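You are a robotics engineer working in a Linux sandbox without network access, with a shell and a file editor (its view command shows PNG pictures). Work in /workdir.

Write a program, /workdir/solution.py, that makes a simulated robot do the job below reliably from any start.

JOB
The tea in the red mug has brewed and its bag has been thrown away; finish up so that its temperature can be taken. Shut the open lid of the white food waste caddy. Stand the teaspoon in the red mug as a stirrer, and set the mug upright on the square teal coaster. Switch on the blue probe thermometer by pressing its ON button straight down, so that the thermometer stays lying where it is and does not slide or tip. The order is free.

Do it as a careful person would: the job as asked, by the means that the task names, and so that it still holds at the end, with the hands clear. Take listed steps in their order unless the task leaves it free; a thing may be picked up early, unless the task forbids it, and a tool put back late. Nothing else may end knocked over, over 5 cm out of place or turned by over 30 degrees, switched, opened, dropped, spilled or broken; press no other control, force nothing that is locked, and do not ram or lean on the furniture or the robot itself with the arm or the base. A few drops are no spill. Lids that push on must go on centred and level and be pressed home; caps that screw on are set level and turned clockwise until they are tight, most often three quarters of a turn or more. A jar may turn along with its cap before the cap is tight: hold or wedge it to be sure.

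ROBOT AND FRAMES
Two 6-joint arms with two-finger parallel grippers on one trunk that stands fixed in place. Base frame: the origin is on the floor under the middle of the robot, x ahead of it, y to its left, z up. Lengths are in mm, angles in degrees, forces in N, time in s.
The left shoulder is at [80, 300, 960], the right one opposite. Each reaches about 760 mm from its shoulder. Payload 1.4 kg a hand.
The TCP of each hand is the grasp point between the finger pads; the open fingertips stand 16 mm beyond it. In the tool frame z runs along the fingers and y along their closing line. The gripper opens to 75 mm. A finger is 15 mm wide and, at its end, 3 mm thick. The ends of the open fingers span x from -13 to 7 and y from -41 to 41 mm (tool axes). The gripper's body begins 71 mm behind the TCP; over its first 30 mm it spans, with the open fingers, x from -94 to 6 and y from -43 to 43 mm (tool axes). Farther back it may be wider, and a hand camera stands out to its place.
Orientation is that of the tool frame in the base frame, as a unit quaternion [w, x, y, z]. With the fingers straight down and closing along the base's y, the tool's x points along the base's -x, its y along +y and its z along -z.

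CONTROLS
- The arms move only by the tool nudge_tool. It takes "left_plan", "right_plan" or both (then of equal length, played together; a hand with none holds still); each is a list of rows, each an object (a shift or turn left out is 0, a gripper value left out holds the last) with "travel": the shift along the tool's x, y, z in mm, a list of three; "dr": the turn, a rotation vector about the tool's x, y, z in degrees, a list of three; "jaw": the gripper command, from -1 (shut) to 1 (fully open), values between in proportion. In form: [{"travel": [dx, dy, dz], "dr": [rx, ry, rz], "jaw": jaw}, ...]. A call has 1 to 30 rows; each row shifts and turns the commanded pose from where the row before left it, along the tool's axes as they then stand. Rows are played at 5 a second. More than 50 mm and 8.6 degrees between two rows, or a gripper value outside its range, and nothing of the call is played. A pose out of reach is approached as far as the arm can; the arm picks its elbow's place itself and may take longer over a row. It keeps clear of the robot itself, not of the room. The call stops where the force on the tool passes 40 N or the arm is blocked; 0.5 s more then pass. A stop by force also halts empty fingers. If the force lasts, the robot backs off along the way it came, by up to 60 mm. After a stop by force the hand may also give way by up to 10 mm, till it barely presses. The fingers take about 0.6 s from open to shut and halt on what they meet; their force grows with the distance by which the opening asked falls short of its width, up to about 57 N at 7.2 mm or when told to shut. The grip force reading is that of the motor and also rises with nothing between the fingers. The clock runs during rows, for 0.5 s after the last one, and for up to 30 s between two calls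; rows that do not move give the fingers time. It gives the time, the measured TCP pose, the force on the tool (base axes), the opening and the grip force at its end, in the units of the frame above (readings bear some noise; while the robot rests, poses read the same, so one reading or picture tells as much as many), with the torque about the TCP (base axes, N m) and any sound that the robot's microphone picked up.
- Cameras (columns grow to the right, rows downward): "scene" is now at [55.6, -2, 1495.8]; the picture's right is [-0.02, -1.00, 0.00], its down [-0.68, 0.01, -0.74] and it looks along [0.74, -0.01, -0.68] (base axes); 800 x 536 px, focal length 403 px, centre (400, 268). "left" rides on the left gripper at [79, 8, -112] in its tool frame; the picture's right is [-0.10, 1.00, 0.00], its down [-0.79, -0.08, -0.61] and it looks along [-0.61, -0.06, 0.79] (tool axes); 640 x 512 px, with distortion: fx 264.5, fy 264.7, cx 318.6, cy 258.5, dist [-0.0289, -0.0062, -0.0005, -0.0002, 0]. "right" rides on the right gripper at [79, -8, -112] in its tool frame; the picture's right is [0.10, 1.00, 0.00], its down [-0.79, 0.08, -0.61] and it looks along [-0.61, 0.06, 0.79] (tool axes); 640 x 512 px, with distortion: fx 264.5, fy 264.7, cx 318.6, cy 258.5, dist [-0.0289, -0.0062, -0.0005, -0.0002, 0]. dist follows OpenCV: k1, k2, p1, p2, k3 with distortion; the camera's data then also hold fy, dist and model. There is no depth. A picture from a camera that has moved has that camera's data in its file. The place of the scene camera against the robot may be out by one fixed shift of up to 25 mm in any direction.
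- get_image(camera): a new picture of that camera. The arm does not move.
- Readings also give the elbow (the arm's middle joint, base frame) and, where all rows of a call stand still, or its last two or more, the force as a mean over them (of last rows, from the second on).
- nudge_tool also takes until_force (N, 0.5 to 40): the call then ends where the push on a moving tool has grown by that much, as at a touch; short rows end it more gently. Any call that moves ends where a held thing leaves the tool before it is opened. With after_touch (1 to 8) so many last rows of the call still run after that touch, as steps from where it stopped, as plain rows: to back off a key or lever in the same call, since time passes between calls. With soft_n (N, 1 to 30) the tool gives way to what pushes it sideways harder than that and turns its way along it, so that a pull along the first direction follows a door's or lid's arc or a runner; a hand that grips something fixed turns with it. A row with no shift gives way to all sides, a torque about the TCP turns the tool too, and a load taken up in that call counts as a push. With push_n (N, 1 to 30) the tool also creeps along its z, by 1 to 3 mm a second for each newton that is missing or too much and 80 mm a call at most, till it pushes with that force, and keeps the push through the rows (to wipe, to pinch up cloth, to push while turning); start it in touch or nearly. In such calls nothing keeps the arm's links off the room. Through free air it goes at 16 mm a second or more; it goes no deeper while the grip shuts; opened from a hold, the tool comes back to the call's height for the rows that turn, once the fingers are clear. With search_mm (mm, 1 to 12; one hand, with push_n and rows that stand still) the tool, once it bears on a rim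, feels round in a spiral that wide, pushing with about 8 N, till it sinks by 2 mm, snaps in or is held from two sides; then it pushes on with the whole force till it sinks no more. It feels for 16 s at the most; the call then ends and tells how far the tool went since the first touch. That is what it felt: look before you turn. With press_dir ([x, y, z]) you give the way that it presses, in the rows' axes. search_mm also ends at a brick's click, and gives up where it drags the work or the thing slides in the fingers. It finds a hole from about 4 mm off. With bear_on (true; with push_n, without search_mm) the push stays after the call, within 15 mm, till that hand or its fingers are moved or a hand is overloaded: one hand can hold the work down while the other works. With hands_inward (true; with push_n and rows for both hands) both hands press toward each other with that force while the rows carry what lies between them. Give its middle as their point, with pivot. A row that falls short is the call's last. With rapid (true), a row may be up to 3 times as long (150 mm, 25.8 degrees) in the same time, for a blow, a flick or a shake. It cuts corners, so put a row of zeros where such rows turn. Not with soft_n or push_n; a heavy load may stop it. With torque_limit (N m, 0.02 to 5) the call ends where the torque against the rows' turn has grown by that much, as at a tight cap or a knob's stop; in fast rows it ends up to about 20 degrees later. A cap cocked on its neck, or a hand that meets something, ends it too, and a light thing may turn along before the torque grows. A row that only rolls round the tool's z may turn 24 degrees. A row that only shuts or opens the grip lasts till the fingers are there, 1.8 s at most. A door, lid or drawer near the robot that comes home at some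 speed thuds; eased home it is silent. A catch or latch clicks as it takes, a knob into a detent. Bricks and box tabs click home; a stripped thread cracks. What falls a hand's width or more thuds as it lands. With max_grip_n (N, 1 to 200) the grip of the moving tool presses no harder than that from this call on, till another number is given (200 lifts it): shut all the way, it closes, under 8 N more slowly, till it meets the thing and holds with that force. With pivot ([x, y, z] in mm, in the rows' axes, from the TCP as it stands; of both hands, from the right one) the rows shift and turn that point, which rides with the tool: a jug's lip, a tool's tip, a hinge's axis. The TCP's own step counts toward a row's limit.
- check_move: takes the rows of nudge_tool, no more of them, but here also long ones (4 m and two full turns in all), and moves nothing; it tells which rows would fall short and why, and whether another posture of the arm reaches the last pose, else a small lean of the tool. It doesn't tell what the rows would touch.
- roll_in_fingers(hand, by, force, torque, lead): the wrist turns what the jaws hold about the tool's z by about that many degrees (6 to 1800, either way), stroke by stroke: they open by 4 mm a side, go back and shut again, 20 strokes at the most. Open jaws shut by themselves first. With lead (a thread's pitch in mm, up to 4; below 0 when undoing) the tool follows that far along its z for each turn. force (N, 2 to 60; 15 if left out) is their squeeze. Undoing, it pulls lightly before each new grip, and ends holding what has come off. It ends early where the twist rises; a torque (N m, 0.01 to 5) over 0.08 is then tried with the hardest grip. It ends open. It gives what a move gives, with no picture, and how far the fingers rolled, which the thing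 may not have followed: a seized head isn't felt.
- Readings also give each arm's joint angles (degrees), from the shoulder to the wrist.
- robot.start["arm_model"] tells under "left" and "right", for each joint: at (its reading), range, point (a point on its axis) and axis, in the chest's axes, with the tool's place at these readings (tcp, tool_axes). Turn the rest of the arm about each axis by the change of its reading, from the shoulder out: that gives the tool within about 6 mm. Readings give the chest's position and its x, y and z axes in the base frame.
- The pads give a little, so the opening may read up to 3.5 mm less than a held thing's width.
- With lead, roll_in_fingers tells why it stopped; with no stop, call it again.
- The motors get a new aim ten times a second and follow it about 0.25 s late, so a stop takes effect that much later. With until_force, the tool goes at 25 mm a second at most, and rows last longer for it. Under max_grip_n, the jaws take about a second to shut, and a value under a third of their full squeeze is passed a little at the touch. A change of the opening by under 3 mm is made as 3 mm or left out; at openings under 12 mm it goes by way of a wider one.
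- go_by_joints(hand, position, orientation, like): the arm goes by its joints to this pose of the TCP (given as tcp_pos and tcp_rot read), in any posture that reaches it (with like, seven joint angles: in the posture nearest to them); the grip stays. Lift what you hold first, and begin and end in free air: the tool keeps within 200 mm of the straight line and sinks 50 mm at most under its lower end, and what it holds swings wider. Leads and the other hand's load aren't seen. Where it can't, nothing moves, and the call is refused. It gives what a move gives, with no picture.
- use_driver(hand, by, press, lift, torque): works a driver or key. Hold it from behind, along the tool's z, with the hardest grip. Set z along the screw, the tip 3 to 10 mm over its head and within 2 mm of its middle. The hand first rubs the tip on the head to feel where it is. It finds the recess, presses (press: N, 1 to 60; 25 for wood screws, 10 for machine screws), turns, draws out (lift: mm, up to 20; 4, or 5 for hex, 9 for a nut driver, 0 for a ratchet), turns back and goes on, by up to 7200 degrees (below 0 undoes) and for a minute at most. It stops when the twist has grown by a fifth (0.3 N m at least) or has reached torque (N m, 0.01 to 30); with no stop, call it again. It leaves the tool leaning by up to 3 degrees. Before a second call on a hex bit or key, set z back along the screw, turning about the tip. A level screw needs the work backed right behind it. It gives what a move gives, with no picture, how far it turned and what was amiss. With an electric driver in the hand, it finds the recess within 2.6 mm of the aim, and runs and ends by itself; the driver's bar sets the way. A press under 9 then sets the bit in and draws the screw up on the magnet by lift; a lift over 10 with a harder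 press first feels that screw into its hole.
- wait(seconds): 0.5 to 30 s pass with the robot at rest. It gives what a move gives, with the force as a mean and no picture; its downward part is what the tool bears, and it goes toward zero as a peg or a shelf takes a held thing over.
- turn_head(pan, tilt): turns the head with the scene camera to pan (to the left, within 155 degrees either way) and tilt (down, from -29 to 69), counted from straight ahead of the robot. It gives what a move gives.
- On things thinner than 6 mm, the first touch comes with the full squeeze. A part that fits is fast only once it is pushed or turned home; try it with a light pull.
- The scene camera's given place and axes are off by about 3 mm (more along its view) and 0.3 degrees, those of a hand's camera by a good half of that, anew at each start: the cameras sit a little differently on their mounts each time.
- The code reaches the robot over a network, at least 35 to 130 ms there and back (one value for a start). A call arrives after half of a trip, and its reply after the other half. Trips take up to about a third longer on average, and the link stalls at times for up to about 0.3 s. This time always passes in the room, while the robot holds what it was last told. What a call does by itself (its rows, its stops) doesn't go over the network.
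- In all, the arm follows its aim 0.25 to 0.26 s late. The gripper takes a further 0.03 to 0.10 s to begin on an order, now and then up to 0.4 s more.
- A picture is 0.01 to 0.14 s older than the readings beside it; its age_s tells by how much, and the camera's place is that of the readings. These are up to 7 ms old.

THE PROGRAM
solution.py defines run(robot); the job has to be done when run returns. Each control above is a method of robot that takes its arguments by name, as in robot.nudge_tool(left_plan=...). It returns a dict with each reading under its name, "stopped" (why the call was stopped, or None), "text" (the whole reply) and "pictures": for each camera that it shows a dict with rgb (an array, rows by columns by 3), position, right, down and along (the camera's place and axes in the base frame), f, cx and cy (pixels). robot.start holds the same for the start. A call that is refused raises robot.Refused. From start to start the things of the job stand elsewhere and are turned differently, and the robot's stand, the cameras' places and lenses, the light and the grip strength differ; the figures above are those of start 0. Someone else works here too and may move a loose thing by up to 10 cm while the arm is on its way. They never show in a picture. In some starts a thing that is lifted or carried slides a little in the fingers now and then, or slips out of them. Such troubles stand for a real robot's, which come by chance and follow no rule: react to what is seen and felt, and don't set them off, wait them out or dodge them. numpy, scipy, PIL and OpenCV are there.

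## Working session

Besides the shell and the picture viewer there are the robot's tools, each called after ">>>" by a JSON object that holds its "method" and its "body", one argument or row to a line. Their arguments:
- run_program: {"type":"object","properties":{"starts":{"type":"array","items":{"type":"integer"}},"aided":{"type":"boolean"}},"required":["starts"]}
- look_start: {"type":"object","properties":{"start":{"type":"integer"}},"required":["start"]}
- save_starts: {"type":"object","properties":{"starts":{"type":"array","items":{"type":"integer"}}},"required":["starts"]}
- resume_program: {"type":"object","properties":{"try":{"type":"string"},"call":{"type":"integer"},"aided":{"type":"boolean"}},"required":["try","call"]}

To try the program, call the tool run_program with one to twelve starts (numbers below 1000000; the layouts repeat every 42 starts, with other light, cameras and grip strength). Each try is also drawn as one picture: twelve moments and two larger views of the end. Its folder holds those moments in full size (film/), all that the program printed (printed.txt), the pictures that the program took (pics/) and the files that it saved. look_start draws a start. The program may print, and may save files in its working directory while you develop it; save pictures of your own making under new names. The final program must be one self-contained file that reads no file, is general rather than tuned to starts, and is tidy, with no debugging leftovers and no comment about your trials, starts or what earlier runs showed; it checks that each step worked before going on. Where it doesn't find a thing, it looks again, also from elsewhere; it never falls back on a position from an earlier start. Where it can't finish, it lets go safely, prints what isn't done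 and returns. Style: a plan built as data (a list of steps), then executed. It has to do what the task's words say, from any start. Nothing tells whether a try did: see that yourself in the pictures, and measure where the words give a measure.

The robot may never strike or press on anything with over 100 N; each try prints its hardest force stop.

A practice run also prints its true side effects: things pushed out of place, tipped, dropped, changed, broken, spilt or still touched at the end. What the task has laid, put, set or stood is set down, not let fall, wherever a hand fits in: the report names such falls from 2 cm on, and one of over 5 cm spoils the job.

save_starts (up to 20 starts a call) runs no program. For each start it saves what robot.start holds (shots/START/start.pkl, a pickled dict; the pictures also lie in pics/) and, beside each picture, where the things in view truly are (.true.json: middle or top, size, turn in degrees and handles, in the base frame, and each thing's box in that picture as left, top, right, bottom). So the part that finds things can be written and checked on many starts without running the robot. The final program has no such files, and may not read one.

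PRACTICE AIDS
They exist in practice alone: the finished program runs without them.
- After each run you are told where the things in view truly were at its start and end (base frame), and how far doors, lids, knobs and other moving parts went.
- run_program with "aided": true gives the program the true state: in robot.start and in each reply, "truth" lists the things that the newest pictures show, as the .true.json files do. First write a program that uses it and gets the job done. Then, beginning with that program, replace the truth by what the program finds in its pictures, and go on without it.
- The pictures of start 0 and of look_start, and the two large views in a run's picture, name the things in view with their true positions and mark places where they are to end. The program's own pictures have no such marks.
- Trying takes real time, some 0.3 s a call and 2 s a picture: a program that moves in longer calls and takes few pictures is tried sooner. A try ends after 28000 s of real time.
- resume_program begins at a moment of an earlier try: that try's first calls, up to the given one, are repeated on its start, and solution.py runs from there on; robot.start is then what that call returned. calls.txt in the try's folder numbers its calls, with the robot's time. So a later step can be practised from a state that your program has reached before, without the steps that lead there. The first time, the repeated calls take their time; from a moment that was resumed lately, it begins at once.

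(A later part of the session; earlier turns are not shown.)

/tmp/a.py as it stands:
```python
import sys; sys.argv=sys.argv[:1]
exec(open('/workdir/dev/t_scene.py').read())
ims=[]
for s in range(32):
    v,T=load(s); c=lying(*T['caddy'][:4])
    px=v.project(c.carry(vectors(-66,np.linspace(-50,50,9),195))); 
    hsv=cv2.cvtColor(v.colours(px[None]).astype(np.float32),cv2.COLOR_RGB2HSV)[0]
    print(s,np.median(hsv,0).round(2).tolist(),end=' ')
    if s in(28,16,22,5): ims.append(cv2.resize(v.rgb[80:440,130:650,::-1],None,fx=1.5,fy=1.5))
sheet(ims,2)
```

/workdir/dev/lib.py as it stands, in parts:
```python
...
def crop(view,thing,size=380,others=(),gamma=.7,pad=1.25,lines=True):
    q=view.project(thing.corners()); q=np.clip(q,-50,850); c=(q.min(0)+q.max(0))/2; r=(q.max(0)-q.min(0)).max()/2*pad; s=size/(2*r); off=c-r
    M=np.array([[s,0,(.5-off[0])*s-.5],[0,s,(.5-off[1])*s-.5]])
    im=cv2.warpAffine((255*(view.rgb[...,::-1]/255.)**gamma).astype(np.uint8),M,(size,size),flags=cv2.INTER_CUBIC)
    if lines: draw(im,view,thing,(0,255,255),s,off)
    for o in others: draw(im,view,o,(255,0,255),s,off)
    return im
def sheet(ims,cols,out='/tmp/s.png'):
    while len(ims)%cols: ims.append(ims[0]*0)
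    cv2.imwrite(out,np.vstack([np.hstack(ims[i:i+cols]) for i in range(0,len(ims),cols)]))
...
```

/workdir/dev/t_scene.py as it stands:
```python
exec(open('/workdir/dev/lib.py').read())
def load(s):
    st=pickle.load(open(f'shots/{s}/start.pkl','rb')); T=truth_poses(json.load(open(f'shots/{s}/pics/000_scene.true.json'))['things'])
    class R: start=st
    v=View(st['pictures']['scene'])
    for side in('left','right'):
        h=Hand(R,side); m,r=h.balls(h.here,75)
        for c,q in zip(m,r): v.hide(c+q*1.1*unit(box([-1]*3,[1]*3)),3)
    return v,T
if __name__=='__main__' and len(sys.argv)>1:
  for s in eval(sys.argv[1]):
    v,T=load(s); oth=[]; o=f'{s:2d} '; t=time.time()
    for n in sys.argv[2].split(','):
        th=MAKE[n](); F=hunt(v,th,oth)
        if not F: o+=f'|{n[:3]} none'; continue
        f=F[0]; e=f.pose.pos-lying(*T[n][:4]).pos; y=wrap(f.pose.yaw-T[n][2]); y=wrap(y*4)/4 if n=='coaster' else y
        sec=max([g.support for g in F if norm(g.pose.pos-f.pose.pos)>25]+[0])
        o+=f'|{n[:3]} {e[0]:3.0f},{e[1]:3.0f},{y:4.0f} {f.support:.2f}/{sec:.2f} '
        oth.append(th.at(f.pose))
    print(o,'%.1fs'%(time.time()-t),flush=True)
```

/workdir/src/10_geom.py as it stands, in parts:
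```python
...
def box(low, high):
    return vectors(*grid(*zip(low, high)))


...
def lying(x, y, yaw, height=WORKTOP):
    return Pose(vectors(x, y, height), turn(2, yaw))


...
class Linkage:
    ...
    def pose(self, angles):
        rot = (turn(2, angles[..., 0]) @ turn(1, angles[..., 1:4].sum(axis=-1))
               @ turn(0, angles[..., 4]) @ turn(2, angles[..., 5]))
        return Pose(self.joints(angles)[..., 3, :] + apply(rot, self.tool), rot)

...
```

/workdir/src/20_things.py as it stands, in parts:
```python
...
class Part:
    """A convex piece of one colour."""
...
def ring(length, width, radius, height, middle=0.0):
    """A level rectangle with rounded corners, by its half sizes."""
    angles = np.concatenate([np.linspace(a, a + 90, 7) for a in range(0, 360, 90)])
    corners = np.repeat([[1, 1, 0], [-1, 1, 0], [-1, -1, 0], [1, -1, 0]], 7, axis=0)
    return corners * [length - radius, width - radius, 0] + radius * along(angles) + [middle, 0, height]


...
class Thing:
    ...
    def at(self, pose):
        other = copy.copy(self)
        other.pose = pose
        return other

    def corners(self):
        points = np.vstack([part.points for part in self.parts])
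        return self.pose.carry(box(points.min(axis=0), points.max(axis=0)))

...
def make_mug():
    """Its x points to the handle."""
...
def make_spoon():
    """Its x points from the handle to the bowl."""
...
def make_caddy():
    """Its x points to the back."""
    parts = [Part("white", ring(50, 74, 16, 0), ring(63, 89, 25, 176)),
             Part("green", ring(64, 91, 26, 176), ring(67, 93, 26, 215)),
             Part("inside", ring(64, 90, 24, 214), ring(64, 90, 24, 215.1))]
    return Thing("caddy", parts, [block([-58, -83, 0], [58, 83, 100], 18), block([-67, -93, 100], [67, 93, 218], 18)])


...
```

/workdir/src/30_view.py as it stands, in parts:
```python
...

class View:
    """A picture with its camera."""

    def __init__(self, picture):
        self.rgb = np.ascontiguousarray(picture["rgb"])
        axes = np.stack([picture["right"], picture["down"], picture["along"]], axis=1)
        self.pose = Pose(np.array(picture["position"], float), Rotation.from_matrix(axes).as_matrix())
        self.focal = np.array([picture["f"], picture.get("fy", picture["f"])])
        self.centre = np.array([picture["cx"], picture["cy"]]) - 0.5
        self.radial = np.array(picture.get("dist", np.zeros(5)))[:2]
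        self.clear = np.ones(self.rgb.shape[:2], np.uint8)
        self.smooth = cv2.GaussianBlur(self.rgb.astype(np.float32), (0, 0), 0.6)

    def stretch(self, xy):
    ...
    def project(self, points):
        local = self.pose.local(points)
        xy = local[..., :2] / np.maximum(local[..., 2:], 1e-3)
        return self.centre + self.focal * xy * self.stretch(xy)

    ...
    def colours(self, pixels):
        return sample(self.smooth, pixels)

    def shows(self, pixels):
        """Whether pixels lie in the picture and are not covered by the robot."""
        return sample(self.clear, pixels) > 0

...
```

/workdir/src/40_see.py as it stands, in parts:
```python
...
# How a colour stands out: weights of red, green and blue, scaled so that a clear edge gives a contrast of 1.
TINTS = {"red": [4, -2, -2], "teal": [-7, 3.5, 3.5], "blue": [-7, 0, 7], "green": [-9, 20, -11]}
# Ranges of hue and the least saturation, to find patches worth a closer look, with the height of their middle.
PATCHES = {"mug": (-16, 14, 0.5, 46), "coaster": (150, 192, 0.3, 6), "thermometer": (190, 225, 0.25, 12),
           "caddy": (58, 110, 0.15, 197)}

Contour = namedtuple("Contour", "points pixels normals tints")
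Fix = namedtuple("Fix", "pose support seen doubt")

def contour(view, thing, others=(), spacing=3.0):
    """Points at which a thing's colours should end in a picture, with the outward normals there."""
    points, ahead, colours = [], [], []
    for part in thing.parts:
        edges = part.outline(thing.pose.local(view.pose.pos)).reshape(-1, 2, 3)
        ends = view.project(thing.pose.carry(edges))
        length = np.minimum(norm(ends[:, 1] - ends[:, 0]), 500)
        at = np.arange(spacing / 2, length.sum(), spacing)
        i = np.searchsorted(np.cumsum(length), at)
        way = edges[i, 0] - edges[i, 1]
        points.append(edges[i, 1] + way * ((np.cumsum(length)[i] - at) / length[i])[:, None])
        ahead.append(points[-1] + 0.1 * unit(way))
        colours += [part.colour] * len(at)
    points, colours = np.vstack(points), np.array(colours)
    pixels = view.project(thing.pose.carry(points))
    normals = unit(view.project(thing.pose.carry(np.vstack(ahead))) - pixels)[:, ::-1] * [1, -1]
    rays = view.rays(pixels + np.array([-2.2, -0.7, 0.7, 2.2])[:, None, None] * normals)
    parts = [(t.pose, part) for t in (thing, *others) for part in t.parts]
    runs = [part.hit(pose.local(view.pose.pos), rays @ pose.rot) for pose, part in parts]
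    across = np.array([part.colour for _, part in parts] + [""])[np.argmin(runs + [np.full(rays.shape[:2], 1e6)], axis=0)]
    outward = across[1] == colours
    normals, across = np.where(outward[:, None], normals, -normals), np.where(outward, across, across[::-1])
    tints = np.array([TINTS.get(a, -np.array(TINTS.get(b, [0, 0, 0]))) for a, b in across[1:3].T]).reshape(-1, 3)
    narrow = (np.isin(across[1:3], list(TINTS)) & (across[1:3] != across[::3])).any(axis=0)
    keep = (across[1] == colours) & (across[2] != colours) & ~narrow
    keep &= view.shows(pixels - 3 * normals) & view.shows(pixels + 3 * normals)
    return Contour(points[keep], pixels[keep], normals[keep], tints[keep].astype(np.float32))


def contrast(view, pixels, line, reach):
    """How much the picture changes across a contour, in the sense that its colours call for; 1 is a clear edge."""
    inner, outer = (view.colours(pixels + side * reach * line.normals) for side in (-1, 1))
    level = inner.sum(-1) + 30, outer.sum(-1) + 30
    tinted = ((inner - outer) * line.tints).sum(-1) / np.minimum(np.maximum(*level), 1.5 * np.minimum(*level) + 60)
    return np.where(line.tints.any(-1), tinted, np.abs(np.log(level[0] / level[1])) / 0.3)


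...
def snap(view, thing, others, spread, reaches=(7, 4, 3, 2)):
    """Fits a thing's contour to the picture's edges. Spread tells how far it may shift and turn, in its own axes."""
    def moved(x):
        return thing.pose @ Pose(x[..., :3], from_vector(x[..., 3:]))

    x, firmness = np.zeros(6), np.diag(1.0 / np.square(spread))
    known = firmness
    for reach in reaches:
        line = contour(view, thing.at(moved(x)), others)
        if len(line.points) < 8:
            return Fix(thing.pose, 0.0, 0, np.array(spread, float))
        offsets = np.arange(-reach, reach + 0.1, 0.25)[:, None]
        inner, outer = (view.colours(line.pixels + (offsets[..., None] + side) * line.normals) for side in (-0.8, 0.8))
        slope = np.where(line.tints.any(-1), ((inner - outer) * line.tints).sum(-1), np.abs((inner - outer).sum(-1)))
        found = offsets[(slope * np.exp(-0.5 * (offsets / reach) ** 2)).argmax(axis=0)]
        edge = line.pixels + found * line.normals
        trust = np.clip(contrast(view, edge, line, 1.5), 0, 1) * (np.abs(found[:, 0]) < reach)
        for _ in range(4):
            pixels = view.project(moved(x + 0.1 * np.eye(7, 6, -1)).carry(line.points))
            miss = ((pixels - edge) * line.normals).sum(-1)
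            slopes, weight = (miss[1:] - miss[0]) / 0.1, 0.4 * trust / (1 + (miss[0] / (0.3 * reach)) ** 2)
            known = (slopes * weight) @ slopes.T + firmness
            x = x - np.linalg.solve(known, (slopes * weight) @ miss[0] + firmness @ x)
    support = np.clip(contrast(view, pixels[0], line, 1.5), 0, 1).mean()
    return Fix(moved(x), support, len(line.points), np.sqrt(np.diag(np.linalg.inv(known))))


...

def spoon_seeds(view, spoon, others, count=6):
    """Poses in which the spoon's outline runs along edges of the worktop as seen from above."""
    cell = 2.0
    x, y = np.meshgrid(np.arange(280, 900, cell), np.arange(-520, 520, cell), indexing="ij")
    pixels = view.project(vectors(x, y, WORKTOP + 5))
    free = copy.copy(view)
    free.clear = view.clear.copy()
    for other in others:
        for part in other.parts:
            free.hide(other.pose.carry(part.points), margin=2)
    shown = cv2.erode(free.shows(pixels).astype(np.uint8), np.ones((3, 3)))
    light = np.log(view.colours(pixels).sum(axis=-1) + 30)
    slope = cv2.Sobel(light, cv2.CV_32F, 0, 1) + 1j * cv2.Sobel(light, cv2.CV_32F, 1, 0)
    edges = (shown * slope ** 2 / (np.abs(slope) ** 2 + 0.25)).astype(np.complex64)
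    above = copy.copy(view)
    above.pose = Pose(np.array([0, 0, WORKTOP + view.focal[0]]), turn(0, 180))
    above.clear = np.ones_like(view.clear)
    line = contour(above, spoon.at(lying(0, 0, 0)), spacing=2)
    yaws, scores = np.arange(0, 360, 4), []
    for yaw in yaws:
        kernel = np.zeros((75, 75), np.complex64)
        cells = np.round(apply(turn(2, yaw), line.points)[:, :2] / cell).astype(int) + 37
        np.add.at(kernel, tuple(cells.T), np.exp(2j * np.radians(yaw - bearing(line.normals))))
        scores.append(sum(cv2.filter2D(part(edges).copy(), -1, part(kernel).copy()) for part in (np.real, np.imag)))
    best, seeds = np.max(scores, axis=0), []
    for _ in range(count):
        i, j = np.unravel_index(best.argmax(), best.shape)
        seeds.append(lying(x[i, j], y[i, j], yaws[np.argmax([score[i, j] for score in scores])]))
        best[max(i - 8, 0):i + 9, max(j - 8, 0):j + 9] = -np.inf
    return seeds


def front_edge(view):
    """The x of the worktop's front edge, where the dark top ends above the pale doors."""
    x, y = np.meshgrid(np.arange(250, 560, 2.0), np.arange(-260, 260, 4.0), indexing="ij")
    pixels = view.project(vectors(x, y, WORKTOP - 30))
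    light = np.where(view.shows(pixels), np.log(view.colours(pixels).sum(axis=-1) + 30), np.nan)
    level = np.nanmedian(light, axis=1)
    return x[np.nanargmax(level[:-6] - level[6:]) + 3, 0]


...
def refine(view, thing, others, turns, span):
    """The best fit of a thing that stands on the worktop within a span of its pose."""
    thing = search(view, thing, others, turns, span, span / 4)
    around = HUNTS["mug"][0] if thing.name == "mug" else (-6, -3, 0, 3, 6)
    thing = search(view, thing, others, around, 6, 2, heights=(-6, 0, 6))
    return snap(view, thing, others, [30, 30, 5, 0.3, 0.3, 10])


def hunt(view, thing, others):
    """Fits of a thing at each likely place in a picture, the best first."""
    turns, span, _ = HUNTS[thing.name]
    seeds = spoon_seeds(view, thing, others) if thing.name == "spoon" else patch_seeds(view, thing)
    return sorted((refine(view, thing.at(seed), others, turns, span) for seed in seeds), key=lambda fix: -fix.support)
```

View /tmp/s.png

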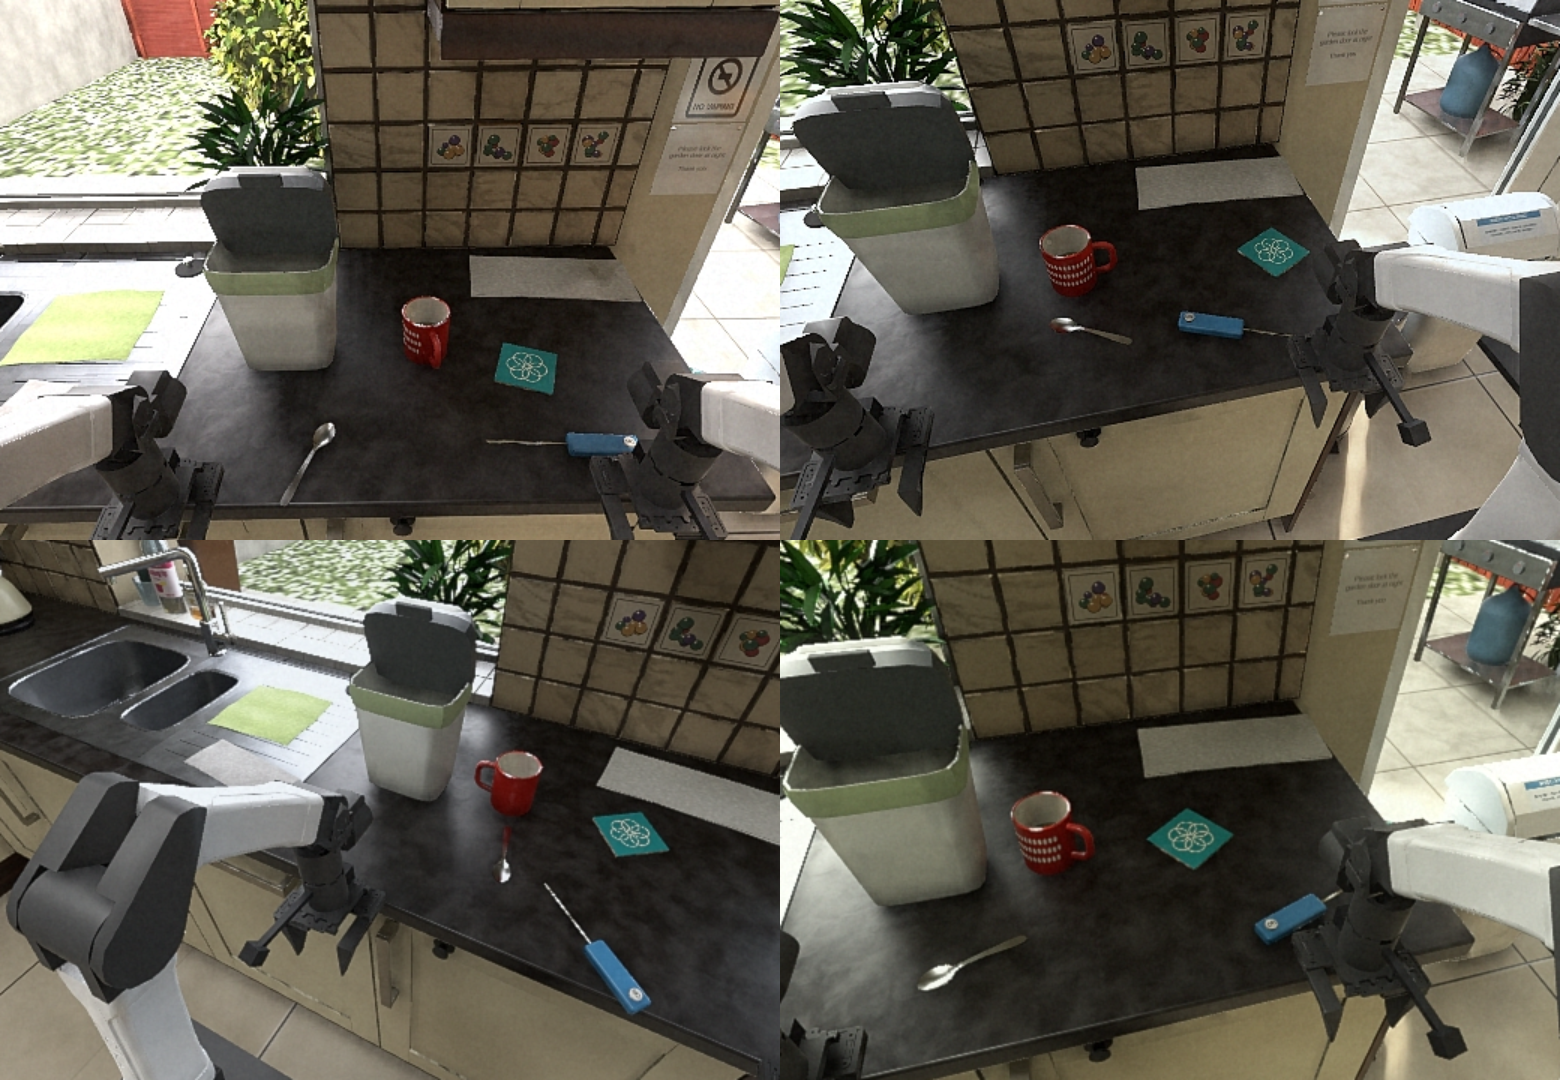

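```bash
cd /workdir && python3 - <<'EOF'
p='src/30_view.py'; s=open(p).read()
s=s.replace('''        self.smooth = cv2.GaussianBlur(self.rgb.astype(np.float32), (0, 0), 0.6)
''','''        self.smooth = cv2.GaussianBlur(without_cast(self.rgb.astype(np.float32)), (0, 0), 0.6)
''')
s=s.replace('''class View:''','''def without_cast(rgb):
    """The picture with its pale colours made grey on the whole."""
    pixels = rgb[::4, ::4].reshape(-1, 3)
    high, low = pixels.max(axis=1), pixels.min(axis=1)
    pale = pixels[(low > 0.78 * high) & (low > 40) & (high < 240)]
    return rgb * np.median(pale.mean(axis=1, keepdims=True) / pale, axis=0) if len(pale) > 100 else rgb


class View:''')
open(p,'w').write(s)
p='src/40_see.py'; s=open(p).read()
s=s.replace('''Contour = namedtuple("Contour", "points pixels normals tints")
Fix = namedtuple("Fix", "pose support seen doubt")''','''Contour = namedtuple("Contour", "points pixels normals tints share")
Fix = namedtuple("Fix", "pose support")''')
s=s.replace('''    keep = (across[1] == colours) & (across[2] != colours) & ~narrow
    keep &= view.shows(pixels - 3 * normals) & view.shows(pixels + 3 * normals)
    return Contour(points[keep], pixels[keep], normals[keep], tints[keep].astype(np.float32))''','''    clean = (across[1] == colours) & (across[2] != colours) & ~narrow
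    keep = clean & view.shows(pixels - 3 * normals) & view.shows(pixels + 3 * normals)
    share = keep.sum() / max(clean.sum(), 1)
    return Contour(points[keep], pixels[keep], normals[keep], tints[keep].astype(np.float32), share)''')
s=s.replace('''    points, colours = np.vstack(points), np.array(colours)
''','''    points, colours = np.vstack(points), np.array(colours, str)
''')
s=s.replace("return Fix(thing.pose, 0.0, 0, np.array(spread, float))","return Fix(thing.pose, 0.0)")
s=s.replace('''    known = firmness
    for reach''','''    for reach''')
s=s.replace('''            known = (slopes * weight) @ slopes.T + firmness
            x = x - np.linalg.solve(known, (slopes * weight) @ miss[0] + firmness @ x)
    support = np.clip(contrast(view, pixels[0], line, 1.5), 0, 1).mean()
    return Fix(moved(x), support, len(line.points), np.sqrt(np.diag(np.linalg.inv(known))))
''','''            x = x - np.linalg.solve((slopes * weight) @ slopes.T + firmness, (slopes * weight) @ miss[0] + firmness @ x)
    support = np.clip(contrast(view, pixels[0], line, 1.5), 0, 1).mean()
    return Fix(moved(x), support * min(1.0, 0.4 + 1.5 * line.share))


def plainness(view, thing, others):
    """The share of the ground around a thing that is of one brightness."""
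    line = contour(view, thing, others)
    light = np.log(view.colours(line.pixels + 4 * line.normals).sum(axis=-1) + 30)
    return np.mean(np.abs(light - np.median(light)) < 0.3) if len(light) else 0.0
''')
s=s.replace('''    return snap(view, thing, others, [30, 30, 5, 0.3, 0.3, 10])
''','''    fix = snap(view, thing, others, [30, 30, 5, 0.3, 0.3, 10])
    if thing.name == "spoon":
        return Fix(fix.pose, fix.support * plainness(view, thing.at(fix.pose), others))
    return fix
''')
s=s.replace('''    light = np.where(view.shows(pixels), np.log(view.colours(pixels).sum(axis=-1) + 30), np.nan)
    level = np.nanmedian(light, axis=1)
    return x[np.nanargmax(level[:-6] - level[6:]) + 3, 0]''','''    light, shown = np.log(view.colours(pixels).sum(axis=-1) + 30), view.shows(pixels)
    drop = np.clip(light[:-6] - light[6:], -0.6, 0.6) * shown[:-6] * shown[6:]
    return x[drop.sum(axis=1).argmax() + 3, 0]''')
s=s.replace('"caddy": (58, 110, 0.15, 197)','"caddy": (58, 125, 0.13, 197)')
open(p,'w').write(s)
EOF
python3 /tmp/a.py | sed 's/\([0-9]\.[0-9][0-9]\)[0-9]*/\1/g'; sed -i "s/print(o,'%.1fs'%(time.time()-t),flush=True)/print(o,'%.0f'%(front_edge(v)-T['caddy'][0]+285),flush=True)/" dev/t_scene.py; (python3 dev/t_scene.py 'range(16)' mug,caddy,coaster,thermometer,spoon > /tmp/o1 & python3 dev/t_scene.py 'range(16,32)' mug,caddy,coaster,thermometer,spoon > /tmp/o2; wait); cat /tmp/o1 /tmp/o2
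```

```text
0 [83.26, 0.23, 117.76] 1 [83.98, 0.21, 130.52] 2 [84.87, 0.20, 108.84] 3 [84.66, 0.21, 128.00] 4 [88.69, 0.20, 115.05] 5 [79.69, 0.18, 106.94] 6 [90.19, 0.18, 117.29] 7 [81.87, 0.21, 128.85] 8 [82.97, 0.21, 115.15] 9 [84.09, 0.20, 103.48] 10 [83.12, 0.21, 111.31] 11 [82.75, 0.23, 104.23] 12 [83.76, 0.20, 107.48] 13 [83.58, 0.21, 142.88] 14 [91.44, 0.18, 104.80] 15 [81.25, 0.23, 102.62] 16 [79.43, 0.23, 96.18] 17 [81.19, 0.21, 124.91] 18 [91.16, 0.18, 126.12] 19 [83.80, 0.20, 109.58] 20 [91.61, 0.15, 103.80] 21 [80.19, 0.21, 105.05] 22 [82.86, 0.20, 118.88] 23 [82.0, 0.21, 118.05] 24 [79.37, 0.23, 101.04] 25 [82.87, 0.23, 116.55] 26 [83.66, 0.23, 109.48] 27 [77.33, 0.23, 106.36] 28 [80.25, 0.23, 103.66] 29 [83.01, 0.20, 118.44] 30 [74.31, 0.23, 87.98] 31 [83.38, 0.21, 85.59]  0 |mug  11, 10,  -1 0.79/0.00 |cad  16, 11,   0 0.64/0.39 |coa  10, 11,   0 1.00/0.00 |the  12,  9,  -0 0.91/0.00 |spo   7,  9,   0 0.78/0.45  -1
 1 |mug  11,  4,  -1 0.79/0.21 |cad   8,  5,  -0 0.57/0.35 |coa   9,  2,   0 1.00/0.00 |the   9,  3,  -0 0.98/0.00 |spo   8,  4,   1 0.86/0.48  5
 2 |mug  21,-17,  -1 0.75/0.00 |cad  21,-17,   0 0.60/0.40 |coa  20,-20,  -0 1.00/0.00 |the  19,-19,  -0 0.87/0.00 |spo  14,-18,   1 0.84/0.53  15
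 3 |mug  -2,-10, 154 0.65/0.00 |cad  -3, -9,   0 0.60/0.32 |coa   5,-14,   0 1.00/0.00 |the   3,-14,  -1 0.88/0.00 |spo  -8,-10,   0 0.78/0.30  -13
 4 |mug   8, 15,  -1 0.84/0.00 |cad   3, 16,   0 0.53/0.28 |coa   4, 12,  -0 1.00/0.00 |the   2, 14,  -2 0.82/0.00 |spo   7, 14,   1 0.95/0.58  -1
 5 |mug  22,-11,-170 0.72/0.00 |cad  23, -9,   0 0.67/0.40 |coa  25,-12,   0 1.00/0.00 |the  28,-15,   1 0.92/0.00 |spo  18, -9,  -0 0.79/0.41  11
 6 |mug  13, -7,   1 0.82/0.00 |cad  15, -7,   0 0.66/0.34 |coa  16, -9,   0 1.00/0.00 |the  15, -8,  -1 0.91/0.00 |spo  14, -7,   1 0.95/0.51  3
 7 |mug -13, 11,   0 0.70/0.00 |cad -15, 12,   0 0.72/0.37 |coa -15,  9,   0 1.00/0.00 |the -16,  9,   0 0.97/0.00 |spo -20,  8,   1 0.82/0.49  -19
 8 |mug -19,  3,   1 0.72/0.00 |cad -17,  3,   0 0.64/0.39 |coa -16,  3,   0 1.00/0.00 |the none|spo -15,  4,   1 0.81/0.35  -29
 9 |mug   0, 13,   1 0.80/0.00 |cad   3, 14,   0 0.64/0.37 |coa  -2, 14,   0 0.88/0.00 |the  -1, 13,   1 0.93/0.00 |spo   2, 13,   0 0.99/0.56  -1
10 |mug  -0,-15,  -0 0.79/0.00 |cad  -0,-13,  -0 0.64/0.39 |coa   9,-21,  -0 1.00/0.00 |the  -3,-15,   0 0.68/0.00 |spo   7,-13,  -1 0.82/0.52  -9
11 |mug  -8,-20,  -0 0.78/0.00 |cad -12,-18,   0 0.73/0.33 |coa  -5,-22,   1 1.00/0.00 |the none|spo  -7,-20,   1 0.96/0.66  -21
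12 |mug   3,-20,  -1 0.85/0.00 |cad   0,-19,  -0 0.72/0.32 |coa   0,-21,  -0 0.99/0.00 |the  -5,-19,  -1 0.84/0.00 |spo   0,-20,   0 0.89/0.37  -11
13 |mug -14, 13,  -1 0.88/0.00 |cad -17, 14,  -0 0.69/0.29 |coa -17, 12,  -0 1.00/0.00 |the -18, 12,   0 0.75/0.00 |spo -13, 16,  -0 0.92/0.44  -29
14 |mug  -3,  3,  -1 0.87/0.00 |cad  -9,  3,   0 0.68/0.37 |coa -11,  4,   0 1.00/0.00 |the -11,  3,   0 0.95/0.00 |spo  -8,  4,   0 0.77/0.49  -23
15 |mug   0,  9, 151 0.68/0.00 |cad  -3, 10,  -0 0.62/0.34 |coa  -1,  6,  -0 1.00/0.00 |the  -5,  8,  -0 0.96/0.00 |spo  -2,  8,   1 1.00/0.43  -15
16 |mug  26,-10,   4 0.88/0.00 |cad  17,-11,  -0 0.63/0.40 |coa  23,-16,  -0 1.00/0.00 |the  22,-13,  -0 0.90/0.00 |spo  14,-13,   1 0.97/0.53  15
17 |mug   4, 16,  -0 0.86/0.00 |cad   2, 16,   0 0.58/0.34 |coa   1, 15,   0 1.00/0.00 |the   1, 16,   1 0.97/0.00 |spo  -3, 15,  -1 0.95/0.46  -1
18 |mug -14,-17,  -0 0.75/0.00 |cad  -9,-17,   0 0.65/0.27 |coa -10,-19,  -0 1.00/0.00 |the -10,-18,  -1 0.97/0.00 |spo -15,-16,  -1 0.78/0.47  -21
19 |mug  -2,-17,   2 0.72/0.39 |cad   4,-16,  -0 0.58/0.37 |coa   1,-17,  -1 0.98/0.00 |the   6,-19,  -1 0.83/0.00 |spo   2,-17,   0 0.94/0.54  -1
20 |mug  22, -1,  -0 0.75/0.00 |cad  24, -0,  -0 0.74/0.38 |coa  23, -2,  -0 1.00/0.00 |the  22, -1,  -1 0.96/0.00 |spo  22, -1,   0 0.75/0.58  19
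21 |mug  25, 10, -33 0.64/0.00 |cad  21, 11,   0 0.63/0.38 |coa  22,  9,  -0 1.00/0.00 |the  17, 11,   0 0.96/0.00 |spo  19, 11,   0 0.93/0.53  17
22 |mug  -4, 12,  -4 0.71/0.00 |cad -12, 11,  -0 0.61/0.31 |coa -18, 10,   0 1.00/0.21 |the -17, 10,   0 0.98/0.32 |spo 231,-130,-100 0.42/0.41  -17
23 |mug  18, 13,  -4 0.83/0.00 |cad   9, 13,  -0 0.64/0.34 |coa  17,  8,  -0 1.00/0.00 |the  15,  9,   0 0.90/0.00 |spo   7, 12,  -0 0.96/0.53  -1
24 |mug -13,  6,  -0 0.79/0.00 |cad -12,  6,   0 0.57/0.34 |coa  -8,  3,  -1 1.00/0.00 |the  -7,  1,   1 0.88/0.00 |spo -11,  5,  -0 1.00/0.43  -21
25 |mug   4, 18,   1 0.77/0.00 |cad   5, 18,   0 0.59/0.30 |coa   1, 19,  -1 1.00/0.00 |the   1, 18,  -1 0.96/0.00 |spo   6, 19,  -1 0.98/0.52  -7
26 |mug  17, -1,  -2 0.89/0.00 |cad  16, -1,   0 0.60/0.33 |coa  16, -2,   0 1.00/0.00 |the  16, -2,   1 0.85/0.00 |spo  11, -2,   1 0.98/0.51  3
27 |mug  19,  2,   2 0.76/0.00 |cad  13,  1,   0 0.61/0.29 |coa  13,  1,   1 1.00/0.00 |the  17, -1,   0 0.84/0.00 |spo  16,  2,  -0 0.89/0.51  9
28 |mug  17, -8,  -1 0.76/0.00 |cad  16, -7,  -0 0.66/0.46 |coa  18, -9,   1 1.00/0.00 |the  13, -8,  -1 0.94/0.00 |spo  13, -9,   1 0.80/0.42  9
29 |mug  18,-13,  35 0.71/0.00 |cad  17,-11,   0 0.55/0.36 |coa  15,-13,   0 1.00/0.00 |the  11,-12,   0 0.93/0.00 |spo  13,-12,   0 0.85/0.42  11
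30 |mug  24,  2, -46 0.75/0.00 |cad  19,  2,  -0 0.58/0.39 |coa  14,  2,  -1 1.00/0.00 |the  19,  2,  -1 0.91/0.00 |spo  21,  2,  -2 0.94/0.63  13
31 |mug  -5,-14,  -0 0.72/0.00 |cad  -4,-13,  -0 0.58/0.42 |coa  -2,-16,   0 1.00/0.00 |the  -8,-14,  -0 0.96/0.00 |spo  -3,-14,  -1 0.90/0.49  -15
```

```bash
cd /workdir && cat >> dev/lib.py <<'EOF'
def dots(view,thing,others=(),size=380,pad=1.15):
    q=view.project(thing.corners()); q=np.clip(q,-50,850); c=(q.min(0)+q.max(0))/2; r=(q.max(0)-q.min(0)).max()/2*pad; s=size/(2*r); off=c-r
    im=crop(view,thing,size,pad=pad,lines=False); line=contour(view,thing,others)
    for p,v in zip(line.pixels,np.clip(contrast(view,line.pixels,line,1.5),0,1) if len(line.pixels) else []):
        cv2.circle(im,tuple((((p+.5-off)*s-.5)*16).astype(int)),24,(0,int(255*v),int(255*(1-v*v))),-1,cv2.LINE_AA,4)
    return im
EOF
cat > /tmp/a.py <<'EOF'
import sys; sys.argv=sys.argv[:1]
exec(open('/workdir/dev/t_scene.py').read())
ims=[]
for s in (4,29,1):
    v,T=load(s); th=make_caddy(); f=hunt(v,th,[])[0]; ims.append(dots(v,th.at(f.pose),size=400))
v,T=load(22); th=make_spoon(); m=make_mug(); m=m.at(hunt(v,m,[])[0].pose)
p=lying(*T['spoon'][:4])+np.array([-14,11,0]); f=refine(v,th.at(p),[m],[0],4); print(f.support,f.pose.pos-p.pos,plainness(v,th.at(f.pose),[m])); ims.append(dots(v,th.at(f.pose),[m],size=400))
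print([(s.pos.round(),s.yaw) for s in spoon_seeds(v,th,[m],12)],p.pos)
sheet(ims,4)
EOF
python3 /tmp/a.py
```

```text
0.6072897712389629 [-2.5 -1.3  6. ] 0.8333333333333334
[(array([494., -14., 900.]), np.float64(-131.99999999999997)), (array([446., -44., 900.]), np.float64(48.00000000000001)), (array([526.,  22., 900.]), np.float64(48.00000000000001)), (array([ 326., -198.,  900.]), np.float64(144.0)), (array([838., -44., 900.]), np.float64(84.0)), (array([510.,   4., 900.]), np.float64(-131.99999999999997)), (array([478., -32., 900.]), np.float64(-131.99999999999997)), (array([ 308., -178.,  900.]), np.float64(140.0)), (array([ 818., -256.,  900.]), np.float64(-96.0)), (array([834.,  -6., 900.]), np.float64(92.0)), (array([ 826., -148.,  900.]), np.float64(88.0)), (array([836., -64., 900.]), np.float64(84.0))] [586. 130. 900.]
```

View /tmp/s.png

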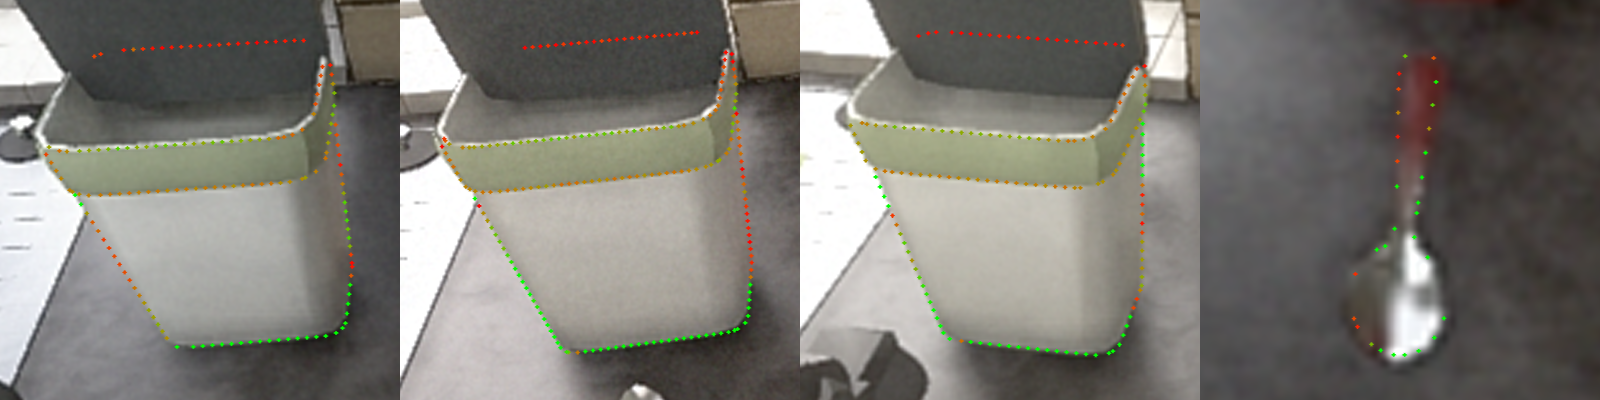

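```bash
cd /workdir && python3 - <<'EOF'
p='src/20_things.py'; s=open(p).read()
s=s.replace('''             Part("inside", ring(64, 90, 24, 214), ring(64, 90, 24, 215.1))]''','''             Part("inside", ring(64, 90, 24, 214), ring(64, 90, 24, 215.1)),
             Part("covered", box([25, -95, 214], [68, 95, 218]))]''')
open(p,'w').write(s)
p='src/40_see.py'; s=open(p).read()
s=s.replace('"green": [-9, 20, -11]','"green": [-13, 29, -16]')
s=s.replace('''    clean = (across[1] == colours) & (across[2] != colours) & ~narrow''','''    clean = (across[1] == colours) & (across[2] != colours) & ~narrow & (colours != "covered")''')
s=s.replace('''    return np.where(line.tints.any(-1), tinted, np.abs(np.log(level[0] / level[1])) / 0.3)''','''    return np.where(line.tints.any(-1), tinted, np.abs(np.log((inner + 10) / (outer + 10))).max(axis=-1) / 0.33)''')
s=s.replace('''np.abs((inner - outer).sum(-1)))''','''np.abs(inner - outer).sum(-1))''')
s=s.replace('''    light = np.log(view.colours(pixels).sum(axis=-1) + 30)
    slope = cv2.Sobel(light, cv2.CV_32F, 0, 1) + 1j * cv2.Sobel(light, cv2.CV_32F, 1, 0)
    edges = (shown * slope ** 2 / (np.abs(slope) ** 2 + 0.25)).astype(np.complex64)''','''    light = np.log(view.colours(pixels) + 10)
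    slope = ((cv2.Sobel(light, cv2.CV_32F, 0, 1) + 1j * cv2.Sobel(light, cv2.CV_32F, 1, 0)) ** 2).mean(axis=-1)
    edges = (shown * slope / (np.abs(slope) + 0.25)).astype(np.complex64)''')
s=s.replace("np.arange(280, 900, cell), np.arange(-520, 520, cell)","np.arange(300, 860, cell), np.arange(-480, 480, cell)")
s=s.replace('''    best, seeds = np.max(scores, axis=0), []
''','''    best, seeds = np.max(scores, axis=0) * (x < 790), []
''').replace("others, count=6","others, count=10").replace("best[max(i - 8, 0):i + 9, max(j - 8, 0):j + 9]","best[max(i - 12, 0):i + 13, max(j - 12, 0):j + 13]")
open(p,'w').write(s)
EOF
(python3 dev/t_scene.py 'range(16)' mug,caddy,coaster,thermometer,spoon > /tmp/o1 & python3 dev/t_scene.py 'range(16,32)' mug,caddy,coaster,thermometer,spoon > /tmp/o2; wait); cat /tmp/o1 /tmp/o2 | awk -F'|' '{print substr($1,1,3) $3 $6}' | paste - -
```

```text
 0 cad  15, 11,   0 0.81/0.44 spo  14, 10,   1 0.79/0.47  -1	 1 cad   7,  5,   0 0.81/0.41 spo   8,  4,   1 0.86/0.41  5
 2 cad  21,-17,   0 0.83/0.44 spo  18,-17,   1 0.85/0.51  15	 3 cad  -3, -9,   0 0.83/0.36 spo  -9,-10,   0 0.78/0.51  -13
 4 cad   3, 16,   0 0.76/0.36 spo   7, 14,   1 0.95/0.64  -1	 5 cad  23, -9,   0 0.90/0.45 spo  25, -7,  -0 0.79/0.49  11
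 6 cad  14, -7,  -0 0.81/0.37 spo  14, -7,   1 0.96/0.47  3	 7 cad -15, 12,   0 0.87/0.43 spo -20,  8,   1 0.82/0.60  -19
 8 cad -17,  3,   0 0.78/0.44 spo -15,  4,   1 0.81/0.43  -29	 9 cad   3, 14,   1 0.86/0.43 spo   2, 13,   0 1.00/0.62  -1
10 cad  -1,-13,  -0 0.87/0.39 spo   7,-13,  -1 0.83/0.56  -9	11 cad -12,-18,   0 0.86/0.37 spo -14,-18,   1 0.94/0.77  -21
12 cad  -0,-19,  -0 0.84/0.36 spo   0,-20,   0 0.89/0.40  -11	13 cad -17, 14,  -0 0.84/0.31 spo -17, 15,  -0 0.90/0.49  -29
14 cad  -9,  3,   0 0.83/0.41 spo -125,356, -16 0.80/0.78  -23	15 cad  -4, 10,  -0 0.85/0.36 spo  -2,  8,   1 1.00/0.53  -15
16 cad  17,-11,  -0 0.87/0.43 spo  24,-11,   0 0.96/0.56  15	17 cad   2, 16,   0 0.81/0.39 spo  -3, 15,  -1 0.95/0.55  -1
18 cad  -9,-17,   0 0.79/0.33 spo -15,-16,  -1 0.78/0.51  -21	19 cad   4,-16,  -0 0.82/0.41 spo   2,-17,   0 0.94/0.62  -1
20 cad  24, -0,  -0 0.89/0.43 spo  22, -1,   0 0.75/0.62  19	21 cad  21, 11,   0 0.85/0.42 spo  19, 11,   0 0.93/0.52  17
22 cad -12, 11,  -0 0.85/0.39 spo  -5, 11,   1 0.77/0.49  -17	23 cad   9, 13,  -0 0.79/0.38 spo   7, 12,  -0 0.98/0.56  -1
24 cad -12,  6,   0 0.81/0.37 spo -11,  5,  -0 1.00/0.52  -21	25 cad   6, 18,   0 0.81/0.35 spo   6, 20,  -1 0.98/0.51  -7
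26 cad  15, -1,   0 0.82/0.37 spo  14, -1,   1 1.00/0.63  3	27 cad  13,  1,   0 0.86/0.33 spo  17,  2,  -0 0.91/0.62  9
28 cad  15, -7,  -0 0.83/0.52 spo   9,-11,   1 0.80/0.72  9	29 cad  17,-11,   0 0.77/0.43 spo  13,-12,   0 0.85/0.52  11
30 cad  19,  2,  -0 0.81/0.44 spo  17,  3,  -1 0.99/0.67  13	31 cad  -4,-13,  -0 0.79/0.49 spo  -4,-13,  -1 0.90/0.55  -15
```

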